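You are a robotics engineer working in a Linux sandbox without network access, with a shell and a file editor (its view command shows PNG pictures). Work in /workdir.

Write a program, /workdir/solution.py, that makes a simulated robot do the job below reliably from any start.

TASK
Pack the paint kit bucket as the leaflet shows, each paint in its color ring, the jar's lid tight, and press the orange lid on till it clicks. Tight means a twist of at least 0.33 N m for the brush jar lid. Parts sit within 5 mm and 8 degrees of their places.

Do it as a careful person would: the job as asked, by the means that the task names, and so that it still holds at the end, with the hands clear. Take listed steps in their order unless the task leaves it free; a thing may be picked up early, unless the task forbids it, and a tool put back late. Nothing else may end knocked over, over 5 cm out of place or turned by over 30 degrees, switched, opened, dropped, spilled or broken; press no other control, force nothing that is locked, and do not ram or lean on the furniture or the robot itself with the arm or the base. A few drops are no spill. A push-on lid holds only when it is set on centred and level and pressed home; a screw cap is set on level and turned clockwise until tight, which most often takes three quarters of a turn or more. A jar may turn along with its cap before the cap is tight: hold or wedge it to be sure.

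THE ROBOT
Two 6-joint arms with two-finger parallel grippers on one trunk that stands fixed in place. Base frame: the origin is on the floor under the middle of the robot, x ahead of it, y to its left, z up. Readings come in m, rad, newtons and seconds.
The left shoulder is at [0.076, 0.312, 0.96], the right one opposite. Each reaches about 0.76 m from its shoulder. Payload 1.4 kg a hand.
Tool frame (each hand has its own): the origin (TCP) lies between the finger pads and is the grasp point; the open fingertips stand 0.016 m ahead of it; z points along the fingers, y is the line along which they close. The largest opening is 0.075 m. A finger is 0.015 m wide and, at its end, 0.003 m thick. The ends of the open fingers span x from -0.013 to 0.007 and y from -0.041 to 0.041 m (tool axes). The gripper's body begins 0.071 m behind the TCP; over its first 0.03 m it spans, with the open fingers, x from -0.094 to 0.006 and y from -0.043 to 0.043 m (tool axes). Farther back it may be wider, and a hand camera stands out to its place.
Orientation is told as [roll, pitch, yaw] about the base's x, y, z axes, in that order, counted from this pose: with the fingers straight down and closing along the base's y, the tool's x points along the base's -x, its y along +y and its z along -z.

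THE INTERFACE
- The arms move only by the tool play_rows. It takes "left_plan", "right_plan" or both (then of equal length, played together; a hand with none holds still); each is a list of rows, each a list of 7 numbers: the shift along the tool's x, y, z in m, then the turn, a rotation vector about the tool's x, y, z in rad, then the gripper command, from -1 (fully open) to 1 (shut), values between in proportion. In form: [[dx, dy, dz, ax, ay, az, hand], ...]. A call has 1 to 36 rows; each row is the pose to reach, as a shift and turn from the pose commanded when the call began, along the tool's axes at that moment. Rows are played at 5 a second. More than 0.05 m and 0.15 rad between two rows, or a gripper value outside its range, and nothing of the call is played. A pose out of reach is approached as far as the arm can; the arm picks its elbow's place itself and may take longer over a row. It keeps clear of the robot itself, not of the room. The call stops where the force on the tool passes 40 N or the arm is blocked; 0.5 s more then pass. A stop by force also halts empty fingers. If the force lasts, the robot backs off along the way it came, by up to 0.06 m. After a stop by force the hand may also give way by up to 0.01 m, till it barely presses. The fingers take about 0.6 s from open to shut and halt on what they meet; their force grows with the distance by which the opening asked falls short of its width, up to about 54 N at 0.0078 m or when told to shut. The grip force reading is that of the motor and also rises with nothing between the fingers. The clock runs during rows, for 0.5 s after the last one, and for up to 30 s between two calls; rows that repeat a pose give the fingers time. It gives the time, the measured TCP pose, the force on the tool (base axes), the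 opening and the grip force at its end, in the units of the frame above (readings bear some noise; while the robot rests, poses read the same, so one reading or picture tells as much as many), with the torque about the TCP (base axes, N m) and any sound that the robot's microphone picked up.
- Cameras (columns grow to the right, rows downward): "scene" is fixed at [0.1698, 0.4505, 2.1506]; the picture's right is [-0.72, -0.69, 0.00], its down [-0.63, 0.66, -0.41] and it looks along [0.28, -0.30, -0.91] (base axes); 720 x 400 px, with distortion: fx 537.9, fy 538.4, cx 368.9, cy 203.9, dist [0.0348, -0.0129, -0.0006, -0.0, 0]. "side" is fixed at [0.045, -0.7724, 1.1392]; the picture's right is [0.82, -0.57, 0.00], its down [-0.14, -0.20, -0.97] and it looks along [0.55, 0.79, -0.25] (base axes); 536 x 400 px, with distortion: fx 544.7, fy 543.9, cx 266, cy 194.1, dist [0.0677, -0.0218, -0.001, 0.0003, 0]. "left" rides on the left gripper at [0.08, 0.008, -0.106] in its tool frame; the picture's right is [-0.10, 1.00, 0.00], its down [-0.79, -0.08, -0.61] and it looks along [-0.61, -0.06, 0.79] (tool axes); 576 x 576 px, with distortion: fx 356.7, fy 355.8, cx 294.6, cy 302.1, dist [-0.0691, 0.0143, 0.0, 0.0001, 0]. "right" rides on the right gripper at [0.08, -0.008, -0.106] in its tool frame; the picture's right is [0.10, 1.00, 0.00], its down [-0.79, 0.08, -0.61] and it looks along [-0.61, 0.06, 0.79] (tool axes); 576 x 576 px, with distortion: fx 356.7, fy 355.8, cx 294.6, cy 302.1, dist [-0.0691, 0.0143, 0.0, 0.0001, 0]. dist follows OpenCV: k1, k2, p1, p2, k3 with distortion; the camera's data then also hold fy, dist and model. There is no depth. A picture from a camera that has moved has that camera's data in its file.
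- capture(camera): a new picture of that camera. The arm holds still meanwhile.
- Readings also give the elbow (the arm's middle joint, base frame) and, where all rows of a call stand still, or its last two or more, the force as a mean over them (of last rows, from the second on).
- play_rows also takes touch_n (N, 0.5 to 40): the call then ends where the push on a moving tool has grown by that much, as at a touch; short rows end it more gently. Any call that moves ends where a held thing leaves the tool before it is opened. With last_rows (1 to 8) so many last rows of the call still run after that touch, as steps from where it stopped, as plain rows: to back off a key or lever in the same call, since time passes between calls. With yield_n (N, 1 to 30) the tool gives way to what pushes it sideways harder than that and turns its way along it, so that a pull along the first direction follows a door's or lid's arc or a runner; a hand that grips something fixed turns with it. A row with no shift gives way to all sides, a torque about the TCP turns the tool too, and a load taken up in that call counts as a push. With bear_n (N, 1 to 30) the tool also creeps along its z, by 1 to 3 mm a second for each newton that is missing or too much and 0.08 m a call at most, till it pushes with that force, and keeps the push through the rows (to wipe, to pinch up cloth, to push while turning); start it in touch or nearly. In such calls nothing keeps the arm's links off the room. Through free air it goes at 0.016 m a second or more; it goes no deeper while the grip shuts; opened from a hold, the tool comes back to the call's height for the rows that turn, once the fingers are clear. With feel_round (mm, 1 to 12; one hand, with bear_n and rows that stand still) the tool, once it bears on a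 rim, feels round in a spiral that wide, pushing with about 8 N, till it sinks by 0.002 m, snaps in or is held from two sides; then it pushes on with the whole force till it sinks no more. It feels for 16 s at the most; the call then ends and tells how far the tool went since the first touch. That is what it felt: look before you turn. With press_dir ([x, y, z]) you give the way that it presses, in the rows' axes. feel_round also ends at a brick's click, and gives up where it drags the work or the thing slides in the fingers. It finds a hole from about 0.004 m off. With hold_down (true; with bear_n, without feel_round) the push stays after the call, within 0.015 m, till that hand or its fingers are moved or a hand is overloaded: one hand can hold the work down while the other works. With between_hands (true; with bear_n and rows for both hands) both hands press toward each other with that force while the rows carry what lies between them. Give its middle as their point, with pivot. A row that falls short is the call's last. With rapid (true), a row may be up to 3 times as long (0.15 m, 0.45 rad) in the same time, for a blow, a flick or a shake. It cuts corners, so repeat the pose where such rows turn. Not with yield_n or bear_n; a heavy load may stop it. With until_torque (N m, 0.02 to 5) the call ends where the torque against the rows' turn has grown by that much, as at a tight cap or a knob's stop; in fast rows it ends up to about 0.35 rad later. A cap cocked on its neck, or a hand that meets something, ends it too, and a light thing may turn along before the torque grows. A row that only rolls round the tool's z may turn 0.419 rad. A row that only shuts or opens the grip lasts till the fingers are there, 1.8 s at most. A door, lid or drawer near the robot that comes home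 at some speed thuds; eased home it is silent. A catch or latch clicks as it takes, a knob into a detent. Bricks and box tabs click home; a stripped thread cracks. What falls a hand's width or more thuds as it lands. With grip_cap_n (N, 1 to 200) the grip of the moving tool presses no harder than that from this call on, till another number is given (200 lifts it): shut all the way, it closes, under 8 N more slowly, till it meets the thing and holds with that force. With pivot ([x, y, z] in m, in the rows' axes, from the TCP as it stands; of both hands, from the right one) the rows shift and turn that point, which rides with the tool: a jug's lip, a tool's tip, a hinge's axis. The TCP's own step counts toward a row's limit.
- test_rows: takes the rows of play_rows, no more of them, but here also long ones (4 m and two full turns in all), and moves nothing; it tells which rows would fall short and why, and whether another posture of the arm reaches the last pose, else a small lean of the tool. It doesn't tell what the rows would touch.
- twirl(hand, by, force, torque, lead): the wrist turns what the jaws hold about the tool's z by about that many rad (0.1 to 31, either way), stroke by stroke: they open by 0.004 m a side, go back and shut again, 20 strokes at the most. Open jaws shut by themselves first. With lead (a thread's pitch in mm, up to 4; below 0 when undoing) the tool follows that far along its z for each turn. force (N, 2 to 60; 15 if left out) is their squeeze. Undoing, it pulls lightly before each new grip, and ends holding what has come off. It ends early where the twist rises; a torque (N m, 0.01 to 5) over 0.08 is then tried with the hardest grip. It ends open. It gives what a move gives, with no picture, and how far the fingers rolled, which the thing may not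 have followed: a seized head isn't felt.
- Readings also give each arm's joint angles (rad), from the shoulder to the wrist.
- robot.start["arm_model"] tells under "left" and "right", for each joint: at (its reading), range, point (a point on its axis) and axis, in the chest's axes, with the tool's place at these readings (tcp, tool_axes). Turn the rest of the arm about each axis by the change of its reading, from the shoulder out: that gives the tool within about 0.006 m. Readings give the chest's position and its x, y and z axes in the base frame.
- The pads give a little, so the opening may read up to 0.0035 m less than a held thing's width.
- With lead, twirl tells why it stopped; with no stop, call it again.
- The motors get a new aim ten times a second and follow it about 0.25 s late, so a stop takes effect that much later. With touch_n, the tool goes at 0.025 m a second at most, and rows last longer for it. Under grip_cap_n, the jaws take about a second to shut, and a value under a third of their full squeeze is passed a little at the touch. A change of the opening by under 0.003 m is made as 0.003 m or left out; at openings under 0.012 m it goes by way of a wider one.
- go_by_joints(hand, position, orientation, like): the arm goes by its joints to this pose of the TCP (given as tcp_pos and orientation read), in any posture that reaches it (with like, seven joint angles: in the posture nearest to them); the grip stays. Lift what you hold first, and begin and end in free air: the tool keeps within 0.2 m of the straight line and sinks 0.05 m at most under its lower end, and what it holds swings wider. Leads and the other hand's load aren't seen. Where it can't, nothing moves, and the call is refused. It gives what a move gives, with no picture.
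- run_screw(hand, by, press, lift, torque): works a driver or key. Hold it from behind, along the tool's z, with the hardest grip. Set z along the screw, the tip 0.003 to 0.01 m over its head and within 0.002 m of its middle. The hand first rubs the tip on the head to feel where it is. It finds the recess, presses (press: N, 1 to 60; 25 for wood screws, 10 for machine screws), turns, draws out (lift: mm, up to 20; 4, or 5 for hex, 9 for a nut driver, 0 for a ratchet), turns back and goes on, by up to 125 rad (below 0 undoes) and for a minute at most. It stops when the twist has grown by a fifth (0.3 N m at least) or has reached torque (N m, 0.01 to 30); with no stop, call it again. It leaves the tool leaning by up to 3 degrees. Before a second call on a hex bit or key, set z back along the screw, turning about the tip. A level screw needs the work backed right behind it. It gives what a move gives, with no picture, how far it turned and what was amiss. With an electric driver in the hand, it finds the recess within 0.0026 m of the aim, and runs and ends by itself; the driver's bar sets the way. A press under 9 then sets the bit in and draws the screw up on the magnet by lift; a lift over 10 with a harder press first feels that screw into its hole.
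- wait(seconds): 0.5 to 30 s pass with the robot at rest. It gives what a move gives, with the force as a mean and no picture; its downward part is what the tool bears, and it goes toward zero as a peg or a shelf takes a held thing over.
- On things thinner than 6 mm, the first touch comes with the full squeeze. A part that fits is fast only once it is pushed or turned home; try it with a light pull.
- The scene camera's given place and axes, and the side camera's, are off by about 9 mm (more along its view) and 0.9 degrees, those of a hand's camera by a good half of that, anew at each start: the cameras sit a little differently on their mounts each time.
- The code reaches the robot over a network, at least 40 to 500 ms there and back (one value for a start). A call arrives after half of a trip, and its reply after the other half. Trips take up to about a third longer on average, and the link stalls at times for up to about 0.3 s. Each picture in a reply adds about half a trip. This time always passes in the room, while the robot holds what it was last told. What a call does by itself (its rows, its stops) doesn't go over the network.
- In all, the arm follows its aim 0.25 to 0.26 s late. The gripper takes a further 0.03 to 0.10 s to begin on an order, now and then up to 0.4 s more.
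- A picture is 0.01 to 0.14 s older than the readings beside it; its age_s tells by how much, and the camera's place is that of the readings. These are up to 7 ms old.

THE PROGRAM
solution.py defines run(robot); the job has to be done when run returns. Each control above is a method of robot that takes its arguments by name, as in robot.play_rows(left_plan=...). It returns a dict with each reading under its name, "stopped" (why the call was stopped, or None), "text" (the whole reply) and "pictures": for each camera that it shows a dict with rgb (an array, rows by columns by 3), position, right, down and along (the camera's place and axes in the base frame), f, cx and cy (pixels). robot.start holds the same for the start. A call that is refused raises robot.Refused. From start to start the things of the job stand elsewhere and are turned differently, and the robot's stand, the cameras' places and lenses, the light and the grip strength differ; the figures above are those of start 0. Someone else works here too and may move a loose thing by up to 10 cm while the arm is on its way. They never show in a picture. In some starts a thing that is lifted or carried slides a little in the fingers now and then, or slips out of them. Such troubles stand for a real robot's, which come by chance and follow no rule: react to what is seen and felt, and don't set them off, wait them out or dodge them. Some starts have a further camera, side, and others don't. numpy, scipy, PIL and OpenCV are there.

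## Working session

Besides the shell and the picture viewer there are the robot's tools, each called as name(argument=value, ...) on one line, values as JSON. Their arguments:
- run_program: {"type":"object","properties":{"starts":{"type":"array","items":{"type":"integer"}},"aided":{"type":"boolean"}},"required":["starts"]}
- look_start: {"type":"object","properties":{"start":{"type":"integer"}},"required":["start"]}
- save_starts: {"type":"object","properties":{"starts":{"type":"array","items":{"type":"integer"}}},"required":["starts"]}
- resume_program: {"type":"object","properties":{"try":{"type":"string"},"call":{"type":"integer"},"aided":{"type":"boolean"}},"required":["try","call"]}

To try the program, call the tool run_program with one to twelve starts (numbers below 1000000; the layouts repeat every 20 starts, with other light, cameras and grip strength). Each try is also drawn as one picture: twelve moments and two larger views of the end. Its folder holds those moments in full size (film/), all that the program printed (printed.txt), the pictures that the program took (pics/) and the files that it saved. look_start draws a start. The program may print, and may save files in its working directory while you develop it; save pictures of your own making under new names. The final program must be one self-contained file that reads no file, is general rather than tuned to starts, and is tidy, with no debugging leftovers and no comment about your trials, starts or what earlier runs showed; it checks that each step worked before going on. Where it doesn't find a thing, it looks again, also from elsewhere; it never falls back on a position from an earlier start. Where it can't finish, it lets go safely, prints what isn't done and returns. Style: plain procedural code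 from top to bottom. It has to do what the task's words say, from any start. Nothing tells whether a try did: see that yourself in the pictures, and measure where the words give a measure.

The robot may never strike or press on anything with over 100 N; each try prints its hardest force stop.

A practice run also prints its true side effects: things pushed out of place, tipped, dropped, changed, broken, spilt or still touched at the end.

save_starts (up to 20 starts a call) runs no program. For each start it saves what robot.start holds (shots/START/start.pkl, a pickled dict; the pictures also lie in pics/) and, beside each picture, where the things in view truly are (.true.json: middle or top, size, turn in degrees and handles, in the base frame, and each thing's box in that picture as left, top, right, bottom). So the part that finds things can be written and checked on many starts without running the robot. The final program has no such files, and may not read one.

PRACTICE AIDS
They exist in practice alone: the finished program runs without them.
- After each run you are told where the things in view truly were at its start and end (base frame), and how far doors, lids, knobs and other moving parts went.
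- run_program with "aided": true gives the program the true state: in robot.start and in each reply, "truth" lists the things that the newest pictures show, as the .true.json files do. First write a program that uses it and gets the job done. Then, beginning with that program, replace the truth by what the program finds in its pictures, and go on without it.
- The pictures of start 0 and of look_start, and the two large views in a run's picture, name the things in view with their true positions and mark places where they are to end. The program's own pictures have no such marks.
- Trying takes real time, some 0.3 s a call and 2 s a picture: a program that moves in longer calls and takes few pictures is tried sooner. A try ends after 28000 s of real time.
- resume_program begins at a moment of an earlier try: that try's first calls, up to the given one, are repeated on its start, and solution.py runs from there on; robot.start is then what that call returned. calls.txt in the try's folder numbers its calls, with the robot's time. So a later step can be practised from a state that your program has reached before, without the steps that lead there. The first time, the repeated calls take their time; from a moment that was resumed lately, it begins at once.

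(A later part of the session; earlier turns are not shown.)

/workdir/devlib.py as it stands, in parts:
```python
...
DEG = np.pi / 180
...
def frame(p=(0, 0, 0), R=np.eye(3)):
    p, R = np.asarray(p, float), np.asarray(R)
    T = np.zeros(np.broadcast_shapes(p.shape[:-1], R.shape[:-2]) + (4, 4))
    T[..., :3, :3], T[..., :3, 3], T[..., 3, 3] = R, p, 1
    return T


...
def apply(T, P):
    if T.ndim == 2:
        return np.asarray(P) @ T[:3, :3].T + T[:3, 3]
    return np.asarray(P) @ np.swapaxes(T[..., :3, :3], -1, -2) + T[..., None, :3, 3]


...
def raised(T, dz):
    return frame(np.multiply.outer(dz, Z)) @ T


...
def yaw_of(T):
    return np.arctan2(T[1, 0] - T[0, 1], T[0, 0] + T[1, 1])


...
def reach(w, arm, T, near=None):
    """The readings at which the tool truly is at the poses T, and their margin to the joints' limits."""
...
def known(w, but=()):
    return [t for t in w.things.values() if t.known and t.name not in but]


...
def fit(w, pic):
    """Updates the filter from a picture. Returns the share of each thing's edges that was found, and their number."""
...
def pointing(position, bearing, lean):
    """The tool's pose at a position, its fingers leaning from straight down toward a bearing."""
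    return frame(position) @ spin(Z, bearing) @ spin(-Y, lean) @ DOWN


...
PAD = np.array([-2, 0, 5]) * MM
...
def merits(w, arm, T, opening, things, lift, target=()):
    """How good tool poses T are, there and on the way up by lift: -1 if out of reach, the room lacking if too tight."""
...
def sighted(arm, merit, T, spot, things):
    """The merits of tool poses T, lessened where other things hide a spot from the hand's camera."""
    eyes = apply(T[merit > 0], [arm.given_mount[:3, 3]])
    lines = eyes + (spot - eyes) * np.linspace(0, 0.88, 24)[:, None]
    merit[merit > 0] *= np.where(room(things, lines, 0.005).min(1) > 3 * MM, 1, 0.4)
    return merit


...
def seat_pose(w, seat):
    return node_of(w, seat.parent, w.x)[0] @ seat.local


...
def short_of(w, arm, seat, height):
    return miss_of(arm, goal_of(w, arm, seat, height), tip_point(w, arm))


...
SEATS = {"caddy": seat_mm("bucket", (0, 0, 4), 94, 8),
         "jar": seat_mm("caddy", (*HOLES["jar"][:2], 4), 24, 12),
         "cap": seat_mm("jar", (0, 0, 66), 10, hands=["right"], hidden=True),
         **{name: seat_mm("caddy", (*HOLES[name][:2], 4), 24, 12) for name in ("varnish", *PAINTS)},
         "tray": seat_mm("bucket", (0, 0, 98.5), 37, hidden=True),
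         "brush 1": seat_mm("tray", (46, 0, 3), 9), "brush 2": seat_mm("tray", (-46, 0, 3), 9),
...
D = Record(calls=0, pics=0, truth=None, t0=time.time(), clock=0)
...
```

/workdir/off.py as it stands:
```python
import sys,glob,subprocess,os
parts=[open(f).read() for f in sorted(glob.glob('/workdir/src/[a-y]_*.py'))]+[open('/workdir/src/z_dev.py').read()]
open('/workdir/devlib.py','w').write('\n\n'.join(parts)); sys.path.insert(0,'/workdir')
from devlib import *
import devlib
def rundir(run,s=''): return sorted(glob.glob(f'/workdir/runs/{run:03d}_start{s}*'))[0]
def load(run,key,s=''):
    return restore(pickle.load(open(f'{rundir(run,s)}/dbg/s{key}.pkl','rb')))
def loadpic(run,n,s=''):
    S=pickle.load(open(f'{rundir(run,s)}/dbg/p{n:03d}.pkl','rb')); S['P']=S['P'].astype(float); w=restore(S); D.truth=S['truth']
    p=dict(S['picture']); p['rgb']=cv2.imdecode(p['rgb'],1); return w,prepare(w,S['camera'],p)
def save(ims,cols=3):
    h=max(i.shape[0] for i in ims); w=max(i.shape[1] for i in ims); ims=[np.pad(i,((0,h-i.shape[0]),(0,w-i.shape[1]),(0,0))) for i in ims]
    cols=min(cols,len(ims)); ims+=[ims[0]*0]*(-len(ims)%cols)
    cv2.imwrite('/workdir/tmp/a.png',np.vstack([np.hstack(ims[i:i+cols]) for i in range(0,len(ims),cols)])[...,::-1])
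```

View /workdir/tmp/a.png

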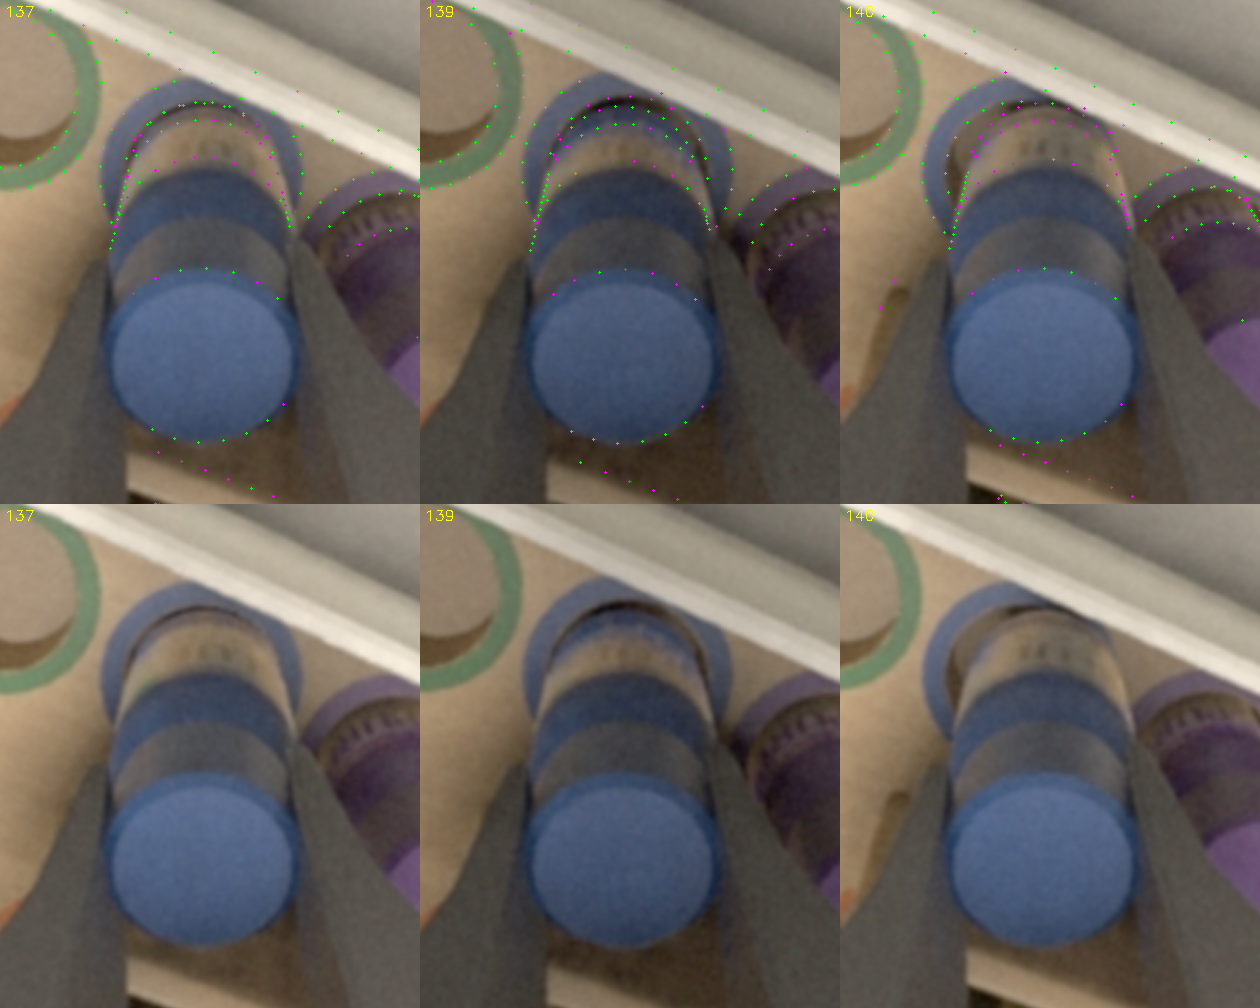

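```bash
cd /workdir; cat > pe <<'E'
#!/bin/bash
# pe run start step: each peck with the last look before it
./lg $1 $2 | awk "/STEP $3 /,/STEP $(($3+1)) /" | grep -B1 "lower" | grep -v "^--" | sed 's/.*look \([0-9]*\) .*| [a-z]* /\1 /; s/drop [0-9]*//; s/ rel tilt/ t/; s/lower//' | paste - - | cut -c1-150
E
chmod +x pe; echo purple; ./pe 40 11 21; ./pe 40 13 21; echo cap; ./pe 40 16 16; echo tray; ./pe 40 13 24 | head -7; ./pe 40 17 24 | head -7;  ./pe 40 15 24
```

```text
purple
126 0.49/75 err [2.1 1. -1.7] t 0.3/1	[514]  False from [-1.8 -5. 24.8] to [-1.1 -5.3 23.4]  Fz 1.1->0.3
130 0.57/81 err [1.5 -0.1 -0.9] t 0.8/0	[521]  False from [1.3 -7. 27.4] to [-0.5 -5.5 23. ]  Fz -1.9->0.0
134 0.62/76 err [1.6 0.4 -1.7] t 0.9/0	[528]  False from [-0.6 -5.4 28.6] to [-1.4 -4.8 23.2]  Fz -1.8->3.8
138 0.61/74 err [2. 0.8 -1.5] t 1.0/0	[535]  False from [-2.1 -4. 29.8] to [-0.8 -4.9 24. ]  Fz -2.7->3.4
142 0.60/73 err [1.6 -0.7 -1.4] t 1.4/0	[542]  False from [-1.3 -4.6 28.8] to [-2.7 -3.5 24.3]  Fz -2.2->3.9
146 0.59/64 err [1.2 0.1 -0.9] t 1.1/1	[549]  False from [-5. -1.6 25.2] to [-3.6 -2.6 25.1]  Fz -1.3->0.6
150 0.58/64 err [1.2 -0. -1.2] t 1.0/1	[556]  False from [-4.9 -1.6 26.9] to [-5.9 -0.9 24.3]  Fz 0.1->2.9
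154 0.67/63 err [1.7 -1. -1.9] t 0.8/1	[563]  False from [-6.6 -0.2 29.1] to [-7.7 0.8 23.5]  Fz -1.5->3.1
158 0.60/62 err [0.9 -0.8 -1.6] t 0.8/1	[570]  False from [-8.3 1.2 28.4] to [-10.1 2.8 22.2]  Fz -1.4->8.9
162 0.62/56 err [1.3 -0.7 -1.4] t 0.3/2	[577]  False from [-11.3 3.7 25.4] to [-12.2 4.4 23.2]  Fz -2.2->2.3
164 0.70/73 err [-4.4 2.2 -1.5] tilt 0.0/1	[589]  True from [0.2 -0.8 8.5] to [2.5 -0.5 1.5]  Fz 0.8->5.3
171 0.51/72 err [-0.4 2.2 2.4] t 1.0/1	[613]  True from [0.5 0.4 33.3] to [0.6 0.1 2.5]  Fz 1.8->7.1
130 0.43/81 err [0.1 -0.5 -0.8] t 0.5/1	[543]  False from [0.2 -0.7 30.5] to [-2.5 2.1 24.2]  Fz -1.2->2.8
131 0.46/81 err [-0. 0.4 -0. ] t 0.8/0	[547]  False from [0.2 -0. 33.2] to [-2.4 2.5 23. ]  Fz -1.2->2.9
134 0.48/75 err [1. -1.3 -0.4] t 0.4/1	[559]  False from [-2.2 0.5 28.7] to [-1.7 -0.5 22.6]  Fz 1.5->0.0
138 0.53/70 err [1.5 -0.9 -0.2] t 0.4/1	[578]  False from [0.2 2.2 31.8] to [5.2 -1.4 34.7]  Fz -1.0->0.2
142 0.50/76 err [1.5 -0.3 0.2] t 1.7/1	[586]  False from [4.1 0.8 37.4] to [5.3 0.4 22.4]  Fz 0.6->3.7
146 0.47/77 err [1. -1.1 -0. ] t 2.6/2	[593]  False from [8.1 -1.5 34.2] to [6.6 0. 24.1]  Fz -1.9->3.2
150 0.63/67 err [1. 0.2 0. ] t 0.2/2	[609]  False from [-2.8 3.2 25.3] to [1.7 -0.2 35.8]  Fz 0.1->0.4
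155 0.62/58 err [1.8 -0.1 -0.4] t 1.3/0	[618]  True from [1.5 -0.1 20.8] to [1.4 0.2 9.8]  Fz 0.3->0.8
cap
62 0.94/18 err [0.1 -0.8 -0.2] t 1.0/1	[245]  False from [-0.3 -0.6 16.8] to [2.3 0.5 9.1]  Fz 2.0->9.4
70 0.74/19 err [0.8 -0.7 0.2] t 0.8/1	[267]  False from [0.2 0.4 16.3] to [-1.2 -1. 8.7]  Fz 0.0->8.5
74 0.44/18 err [-0.3 -1.4 0.2] t 1.0/2	[277]  False from [-1.5 0. 17.2] to [-1.1 -1.2 9.5]  Fz 0.6->10.4
82 0.67/18 err [-0. -1.2 0.5] t 0.6/1	[299]  False from [-0.1 1. 15.8] to [1.6 -1.5 9.4]  Fz -0.1->7.0
90 0.61/18 err [-0.2 -0.8 0.8] t 2.3/2	[322]  False from [1.4 -0.9 17. ] to [4.3 0.9 9. ]  Fz 0.2->9.9
94 0.94/16 err [0.4 -1.5 0.7] t 2.7/2	[330]  False from [-0.3 -0.7 16.7] to [1.5 -1.2 9.7]  Fz 0.3->11.3
102 0.94/17 err [0. -2.2 1. ] t 4.2/4	[349]  False from [-0.7 1.3 18.1] to [-1.7 -0.5 10.2]  Fz -0.3->8.2
108 0.75/16 err [-0.3 -3.4 0.9] t 5.0/4	[364]  False from [2.1 1.3 17. ] to [1.5 -0.8 10.6]  Fz 0.2->9.1
114 0.88/17 err [0.2 -1.7 1.2] t 3.8/3	[377]  False from [1.3 -2.3 17.3] to [1.2 -0.8 9.3]  Fz 0.8->6.6
118 0.89/19 err [0.5 -1.5 1.3] t 4.2/4	[387]  False from [-1.5 -0.8 18.4] to [-1.4 -1.7 9.8]  Fz 0.0->9.2
123 1.00/13 err [0.3 -1. 0.7] t 1.5/2	[404]  True from [-0.1 0.1 17.5] to [0.3 -1.2 1.8]  Fz 0.8->4.9
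136 0.53/40 err [0.2 1. 1.3] t 0.1/0	[510]  True from [0. -0.1 31. ] to [0.2 -0.4 7.9]  Fz 1.1->1.6
tray
189 0.81/313 err [2.3 4.7 -3.2] tilt 0.3/0	[747]  False from [0.6 0.9 43.8] to [4.5 3.7 36.4]  Fz -1.2->2.2
193 0.83/308 err [2.7 5. -3.4] tilt 0.3/0	[757]  False from [0.8 -0.7 43.6] to [1.7 -1.6 35.2]  Fz -0.8->5.8
197 0.83/311 err [2.7 5. -2.3] tilt 0.5/0	[766]  False from [-1.4 0.4 44.6] to [-1. 0.1 33.9]  Fz -0.6->6.9
201 0.75/307 err [2.2 4.9 -2.4] tilt 0.5/1	[775]  False from [0.3 2.4 46.6] to [4.2 5.6 36.5]  Fz -0.7->5.4
207 0.83/306 err [1.7 4.7 -2.6] tilt 0.2/0	[788]  False from [2. 0.1 43.3] to [6. 1.1 36.1]  Fz -0.1->2.9
211 0.77/305 err [2. 4.7 -2.3] tilt 0.4/1	[798]  False from [-0. -1.8 43.6] to [1.1 -1.6 35.7]  Fz -1.1->9.4
215 0.83/306 err [1.3 5.2 -3. ] tilt 0.5/0	[807]  False from [-2.8 4. 43.9] to [-1. 4.4 36.2]  Fz -0.6->8.2
149 0.82/319 err [9.2 0.7 -2.8] tilt 0.3/0	[606]  False from [0.5 -1. 44.4] to [5.5 -1. 35.5]  Fz 0.6->2.7
153 0.76/319 err [9.4 0.9 -3.1] tilt 0.0/0	[615]  False from [-0.5 0.1 42.1] to [-0.4 0.2 35. ]  Fz -0.8->6.9
157 0.81/316 err [9.8 0.4 -2.9] tilt 0.3/0	[625]  False from [-2.2 0.6 42.3] to [-1.4 1.6 36.3]  Fz -1.0->7.5
161 0.79/317 err [9.1 0.3 -3.5] tilt 0.7/1	[633]  False from [-1.1 2.5 44.7] to [1.8 5.4 33.8]  Fz -0.9->5.5
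169 0.81/332 err [9.5 0.6 -3. ] tilt 0.8/1	[649]  False from [2.9 -0.5 43. ] to [6.6 1.2 36.5]  Fz 0.7->2.7
173 0.79/315 err [10.1 -0.1 -3.7] tilt 0.5/1	[659]  False from [0.1 -3.5 41.1] to [0.4 -3.3 35.4]  Fz -0.5->4.3
177 0.83/319 err [9.5 0.9 -3.3] tilt 0.6/0	[667]  False from [-3.5 3.6 44.7] to [-2.8 4. 35.4]  Fz -0.5->10.6
165 0.78/315 err [9.4 4.2 -4.2] tilt 0.5/1	[675]  False from [0.1 0.3 44.2] to [1.9 2.7 36.5]  Fz -0.7->2.8
169 0.78/310 err [9.6 5. -4.2] tilt 0.3/0	[684]  False from [0.2 1.1 42.3] to [5.8 1.8 35.8]  Fz -1.0->2.8
173 0.82/312 err [8.9 4.3 -4.7] tilt 0.2/0	[693]  False from [-2.4 -0.6 43.7] to [-1.2 -0.9 34.9]  Fz -1.1->6.4
177 0.79/312 err [8.9 4.9 -4.2] tilt 0.2/0	[702]  False from [-0.6 2.9 44.3] to [1.6 5.2 34.9]  Fz -0.7->5.7
189 0.76/308 err [13.1 4.2 -4.9] tilt 1.2/1	[735]  False from [0.6 -0.4 42.9] to [4.7 2.9 36.7]  Fz 0.3->2.4
193 0.79/310 err [12.5 4.9 -4.6] tilt 0.8/1	[745]  False from [-0.6 0.4 42.2] to [1.7 2.7 35.6]  Fz -1.3->4.0
198 0.82/231 err [10.7 3.6 -4.5] tilt 1.8/2	[758]  True from [-2. -0.1 46. ] to [-0.3 1. 1.7]  Fz -0.9->2.9
```

```bash
cd /workdir; cat tr.py; python tr.py 40 738 776 13 | cut -c1-200; echo; python tr.py 40 503 528 11 | cut -c1-200
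```

```text
import sys,glob,pickle,numpy as np
np.set_printoptions(suppress=True,linewidth=220)
def trace(run,s=''):
    f=open(sorted(glob.glob(f'/workdir/runs/{int(run):03d}_start{s}*'))[0]+'/dbg/trace.pkl','rb'); L=[]
    while True:
        try: L.append(pickle.load(f))
        except EOFError: return L
if __name__=='__main__':
    I=lambda v:' '.join(f'{x:4.0f}' for x in v)
    for t in trace(sys.argv[1],sys.argv[4] if len(sys.argv)>4 else ''):
        if int(sys.argv[2])<=t['call']<=int(sys.argv[3]):
            h=t['hand']; print(t['call'],h[0],f"{len(t['aims']):2d}",'dq',I((t['q']-t['q0'])*1e3),'|lag',I((t['aims'][-1]-t['q'])*1e3),'|dT',I((t['T'][:3,3]-t['T0'][:3,3])*1e3),'|F',I(t['reply'][h+'_ft_force']),'|q',' '.join(f'{x:.2f}' for x in t['q']))
739 r  8 dq   -1    0  -11    4    2    6 |lag    8   16   11  -26   17  -12 |dT    2    1    3 |F   -0    0   -0 |q 0.67 0.50 1.49 0.65 1.96 0.54
740 r  8 dq   -0    1   13   -4   -3   -4 |lag   11   16    2  -21   17  -10 |dT   -2   -2   -4 |F    1   -0   -0 |q 0.67 0.50 1.51 0.64 1.96 0.54
741 r  9 dq    4    0  -15   13   -2    3 |lag    9   16    6  -27   20  -11 |dT   -0    2    4 |F   -0   -1   -0 |q 0.67 0.50 1.49 0.66 1.95 0.54
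744 r  8 dq   -3   -1    8  -14   -2   -7 |lag    9   17    2  -22   24   -8 |dT    1    0   -1 |F    0    1   -1 |q 0.67 0.50 1.50 0.64 1.95 0.53
747 r 10 dq    2    7   29  -56    5   -1 |lag    8   24   17  -23   19   -7 |dT    3    3   -7 |F    0    1    2 |q 0.67 0.50 1.53 0.59 1.96 0.53
748 r  2 dq   -3   -2    1   -1   -3   -0 |lag    3    2   -1    1    3    0 |dT    0    0    1 |F    0    0    1 |q 0.67 0.50 1.53 0.59 1.95 0.53
749 r  4 dq   -0   -1  -11   30    2    1 |lag    4  -27  -23    5    1   -0 |dT   -3   -3    1 |F    0    0   -3 |q 0.67 0.50 1.52 0.62 1.96 0.53
752 r  9 dq   -0   -5  -36   51   -4    9 |lag   -5  -23   11  -24   -4   11 |dT   -1   -0    9 |F    4    3   -1 |q 0.67 0.50 1.48 0.67 1.95 0.54
753 r  8 dq   -0   -0   22  -22    2   -3 |lag   -6  -23    4  -22   -1   13 |dT   -1   -1   -5 |F    3    2   -1 |q 0.67 0.50 1.50 0.65 1.96 0.54
754 r  9 dq   -5   -1   -2   -2    2    2 |lag   -2  -21    0  -18   -0   14 |dT    2   -1    2 |F    3    3   -1 |q 0.66 0.50 1.50 0.64 1.96 0.54
757 r 11 dq    3    6   30  -38    9   -1 |lag   -5   34   14  -36  -10   15 |dT    1   -1   -8 |F   -1    2    6 |q 0.66 0.50 1.53 0.61 1.97 0.54
758 r  2 dq   -0   -2    1   -1   -0   -3 |lag    0    2   -1    1    0    3 |dT   -0   -0    0 |F   -1    1    1 |q 0.66 0.50 1.53 0.61 1.97 0.54
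759 r  4 dq    0    1  -19   35   -1    0 |lag   -0  -29  -18    4    1    3 |dT   -2   -2    3 |F    0   -0   -3 |q 0.66 0.50 1.51 0.64 1.97 0.54
762 r  9 dq   -1   -7  -28   35   -6    9 |lag   -5  -23   13  -27  -11   13 |dT   -0    1    9 |F    4    3   -0 |q 0.66 0.49 1.48 0.68 1.96 0.55
763 r  8 dq    1   -0   15  -24   -5   -1 |lag   -4  -22   13  -27   -8   12 |dT    1    1   -3 |F    2    3   -1 |q 0.66 0.49 1.50 0.65 1.95 0.55
766 r 11 dq   -0    5   40  -51    1   -2 |lag   -4   35   19  -37   -8   15 |dT    0   -0  -11 |F    0    1    7 |q 0.66 0.50 1.54 0.60 1.96 0.54
767 r  2 dq    1   -2    2   -2   -0   -4 |lag   -1    2   -2    2    0    4 |dT    0    0    0 |F   -1    1    2 |q 0.66 0.50 1.54 0.60 1.95 0.54
768 r  4 dq   -1   -4  -10   26   -5   -1 |lag    0  -25  -30   18    5    5 |dT   -3   -2    3 |F    0    0   -4 |q 0.66 0.49 1.53 0.62 1.95 0.54
771 r 10 dq    9  -29   21  -31   27   -2 |lag   -4  -18    2  -21   -2   14 |dT    3   -0   10 |F    3    3   -1 |q 0.67 0.46 1.55 0.59 1.98 0.54
772 r  8 dq    3   -1   10  -25    6   -3 |lag   -4  -18    9  -28   -5   14 |dT    2    1   -1 |F    2    3   -1 |q 0.68 0.46 1.56 0.57 1.98 0.53
775 r 12 dq   -0   11   35  -66    0   10 |lag   -4   37   24  -29   -5    4 |dT    3    3  -10 |F   -1    0    5 |q 0.67 0.47 1.60 0.50 1.98 0.54
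776 r  2 dq    1   -0   -1   -4    2    1 |lag   -1    0    1    4   -2   -1 |dT    1    1    1 |F    1    2    1 |q 0.68 0.47 1.60 0.50 1.99 0.54

503 l  7 dq   -3 -157 -367  512    0    2 |lag   -6  -25  -19   27   -2  -11 |dT    4    1  138 |F   -1   -1   -1 |q -0.06 0.25 1.61 0.86 1.51 -0.17
504 l 18 dq  739  589 -959  232  -11   17 |lag    1   27  -31   20   -9    0 |dT   29 -360   19 |F   -6    5   -3 |q 0.68 0.84 0.65 1.09 1.50 -0.16
506 l 12 dq   -8  315 -156    3   -0  -22 |lag    3    1   21  -11    6   -9 |dT   15   -7 -119 |F   -4    2   -2 |q 0.67 1.15 0.50 1.09 1.50 -0.18
508 l  8 dq    6    1   24   -2    7   10 |lag    6    0   24  -32   -0   -8 |dT   -4    2   -7 |F    4   -2    5 |q 0.67 1.15 0.52 1.09 1.50 -0.17
509 l 10 dq   -0   -9   18  -22  -20    0 |lag    9   11  -23   -9   12   -8 |dT   -0   -4   -1 |F   -2    2   -0 |q 0.67 1.14 0.54 1.07 1.48 -0.17
510 l 10 dq    7   46 -120   52   13    6 |lag    5  -28   51  -39   12  -14 |dT    4   -7    9 |F    3   -2    1 |q 0.68 1.19 0.42 1.12 1.50 -0.16
514 l  8 dq    1  -58  123  -78    5    0 |lag    4  -46   22  -28    7  -14 |dT   -0    0   -1 |F    6   -4    0 |q 0.68 1.13 0.54 1.04 1.50 -0.16
515 l  3 dq   -1  -20   18  -19   -2    1 |lag    1   20  -18   19    2   -1 |dT    2   -2    6 |F   -3    2   -0 |q 0.68 1.11 0.56 1.02 1.50 -0.16
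516 l  4 dq   -0   29  -26   26   -1   -2 |lag    2   16  -13    8    4    1 |dT   -2    2   -7 |F   -4    3   -2 |q 0.68 1.14 0.53 1.05 1.50 -0.16
521 l  9 dq   -0  -38   86  -53    1    2 |lag    2   -9    6  -21    3   -1 |dT   -2    1   -4 |F    3   -2    0 |q 0.68 1.10 0.62 1.00 1.50 -0.16
522 l  1 dq   -1    3   -6   -2   -1   -1 |lag    1   -3    6    2    1    1 |dT    1   -1    1 |F    5   -4    3 |q 0.68 1.11 0.61 1.00 1.50 -0.16
523 l  4 dq    1   11  -38   38    0   -0 |lag    1   18  -14    9    1    1 |dT   -1    1    5 |F   -5    4   -2 |q 0.68 1.12 0.58 1.03 1.50 -0.16
528 l 10 dq    1  -29   73  -51    1    1 |lag    0  -12   15  -23    0    0 |dT   -1    1   -5 |F    4   -4    4 |q 0.68 1.09 0.65 0.98 1.50 -0.16
```

```bash
cd /workdir; cat > tmp/t6.py <<'E'
from off import *
import sys
def table(st,step,name):
  w=load(40,step,st); things=known(w,[name]); seat=SEATS[name]; P=seat_pose(w,seat); print(st,name,P[:3,3]*1e3); arm=w.arms['left']
  B=np.arange(-150,91,15); print('    ',' '.join(f'{b:8d}' for b in B))
  for lean in (-30,-20,-10,0,8,15,22,30,37,45):
    T=np.array([pointing(apply(P,[0,0,0.074+0.012]),b*DEG,lean*DEG)@frame(-PAD) for b in B]); wd=0.039 if name=='varnish' else 0.033
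    m=merits(w,arm,T,wd,things,0.02); s=sighted(arm,m.copy(),raised(T,0.017),raised(P,0.029)[:3,3],things); q=reach(w,arm,raised(T,0.02))[0]
    if (m>0).any(): print(f'{lean:4d}',' '.join(f'{x:.1f}{"*" if y==x else " "}{e:.2f}' if x>0 else '    .   ' for x,y,e in zip(m,s,q[:,2])))
table('11',21,'purple'); table('13',21,'purple'); table('18',22,'blue'); table('13',17,'varnish')
E
./r tmp/t6.py
cat > tmp/t7.py <<'E'
from off import *
for st,ns in (('13',(189,193,197,201,207,211,215)),('17',(149,153,157,161,169,173,177)),('15',(165,169,173,177,189,193,198))):
  for n in ns:
    w,pic=loadpic(40,n,st); fit(w,pic); arm=w.arms['right']; m=-short_of(w,arm,SEATS['tray'],0); T={e['name']:e for e in (D.truth['things'] if isinstance(D.truth,dict) else D.truth)}
    print(st,n,m[:3]*1e3,m[3:]/DEG,'bucket yaw',round(yaw_of(w.things['bucket'].T)/DEG,1),'tray',round(yaw_of(w.things['tray'].T)/DEG,1),T['brush tray']['yaw']+90)
E
./r tmp/t7.py
```

```text
11 purple [489.6 -53.2   7.8]
         -150     -135     -120     -105      -90      -75      -60      -45      -30      -15        0       15       30       45       60       75       90
  22     .        .        .        .        .        .    1.3*0.54 1.5*0.60 1.5 0.57     .        .        .        .        .        .        .        .   
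  30     .        .        .        .        .        .    1.4*1.02 1.9 1.06     .        .        .        .        .        .        .        .        .   
  37     .        .        .        .        .        .        .    1.5 1.32     .        .        .        .        .        .        .        .        .   
  45     .        .        .        .        .        .        .        .        .        .    1.0 1.29     .        .        .        .        .        .   
13 purple [496.6 -56.6   7.6]
         -150     -135     -120     -105      -90      -75      -60      -45      -30      -15        0       15       30       45       60       75       90
  22     .        .        .        .        .        .        .    1.2*0.53     .        .        .        .        .        .        .        .        .   
  30     .        .        .        .        .        .        .    1.9 1.03     .        .        .        .        .        .        .        .        .   
  37     .        .        .        .        .        .        .    2.1 1.29     .        .        .        .        .        .        .        .        .   
  45     .        .        .        .        .        .        .        .        .        .    1.1 1.26     .        .        .        .        .        .   
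18 blue [497.7  -9.7   7.7]
         -150     -135     -120     -105      -90      -75      -60      -45      -30      -15        0       15       30       45       60       75       90
 -10 2.0*0.60     .        .        .        .        .        .        .        .        .        .        .        .        .        .        .        .   
  22     .        .        .        .    1.0*0.50 1.8*0.72 1.6*0.83 1.5*0.88 1.7*0.88 1.9 0.84 2.2 0.74 1.6 0.56     .        .        .        .        .   
  30     .        .        .        .    1.3 0.85 2.0 1.05 1.9 1.16     .        .        .        .        .        .        .        .        .        .   
  37     .        .        .        .        .    2.1 1.25 2.0 1.38     .        .        .        .        .        .        .        .        .        .   
  45     .        .        .        .        .    1.9 1.44 2.0 1.59     .        .        .    1.0 1.48     .        .        .        .        .        .   
13 varnish [ 495.3 -101.6    8.1]
         -150     -135     -120     -105      -90      -75      -60      -45      -30      -15        0       15       30       45       60       75       90
  30     .        .        .        .        .        .    1.7*0.62 1.8 0.69     .        .        .        .        .        .        .        .        .   
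  37     .        .        .        .        .    1.8*0.86 1.8*1.01 2.0 1.06     .        .        .        .        .        .        .        .        .   
  45     .        .        .        .        .    1.9*1.15 1.9 1.29     .        .        .        .        .        .        .        .        .        .   
13 189 [ 0.6  0.9 43.8] [-0.1  0.3  0.2] bucket yaw 0.4 tray 0.6 0.0
13 193 [ 0.8 -0.7 43.6] [-0.2  0.2 -0.2] bucket yaw 0.4 tray 0.1 0.0
13 197 [-1.4  0.4 44.6] [-0.1  0.5 -0.2] bucket yaw 0.4 tray 0.2 0.0
13 201 [ 0.3  2.4 46.6] [ 0.2 -0.4  0.1] bucket yaw 0.4 tray 0.5 0.0
13 207 [ 2.   0.1 43.3] [-0.3  0.1 -0.3] bucket yaw 0.7 tray 0.4 0.0
13 211 [-0.  -1.8 43.6] [-0.3  0.4 -0.2] bucket yaw 0.8 tray 0.6 0.0
13 215 [-2.8  4.  43.9] [ 0.3 -0.3 -0.1] bucket yaw 1.0 tray 1.0 1.0
17 149 [ 0.5 -1.  44.4] [ 0.2 -0.1 -0.1] bucket yaw -0.0 tray -0.1 0.0
17 153 [-0.5  0.1 42.1] [-0.   0.  -0.1] bucket yaw -0.0 tray -0.1 1.0
17 157 [-2.2  0.6 42.3] [-0.2  0.3  0.1] bucket yaw -0.0 tray 0.1 1.0
17 161 [-1.1  2.5 44.7] [ 0.1  0.7 -0.1] bucket yaw 0.1 tray -0.0 1.0
17 169 [ 2.9 -0.5 43. ] [-0.3  0.7 -0.6] bucket yaw -0.9 tray -1.5 -1.0
17 173 [-10.1  -3.2  41.5] [-0.5  0.3 -0.5] bucket yaw -0.2 tray -0.7 0.0
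17 177 [-3.5  3.6 44.7] [-0.1  0.6  0.1] bucket yaw -0.5 tray -0.4 0.0
15 165 [ 0.1  0.3 44.2] [-0.3  0.5 -0. ] bucket yaw 1.5 tray 1.5 1.0
15 169 [ 0.2  1.1 42.3] [-0.2  0.2  0.3] bucket yaw 1.4 tray 1.7 1.0
15 173 [-2.4 -0.6 43.7] [-0.  -0.1 -0. ] bucket yaw 1.5 tray 1.5 1.0
15 177 [-0.6  2.9 44.3] [ 0.1 -0.1  0. ] bucket yaw 1.6 tray 1.7 1.0
15 189 [ 0.6 -0.4 42.9] [-0.7  1.  -0.6] bucket yaw 0.4 tray -0.2 0.0
15 193 [-0.6  0.4 42.2] [-0.5  0.7 -0.3] bucket yaw 0.6 tray 0.4 0.0
15 198 [-1.8  0.9 20.2] [ 0.5  1.7 -0.2] bucket yaw 0.5 tray 0.3 0.0
```

```bash
cd /workdir && ls && wc -l src/*.py
```

```text
__pycache__
bench.py
build.py
dbg
dev.py
devlib.py
lg
lib.py
m.py
off.py
pe
pics
pk.py
r
runs
shots
sm
solution.py
src
start0
sub.py
tmp
tr.py
var
z.py
   89 src/a_geom.py
  179 src/b_shapes.py
  197 src/c_state.py
  354 src/d_sight.py
  202 src/e_move.py
  130 src/f_plan.py
  187 src/g_find.py
  248 src/h_carry.py
  184 src/i_lids.py
   88 src/j_job.py
  126 src/z_dev.py
 1984 total
```

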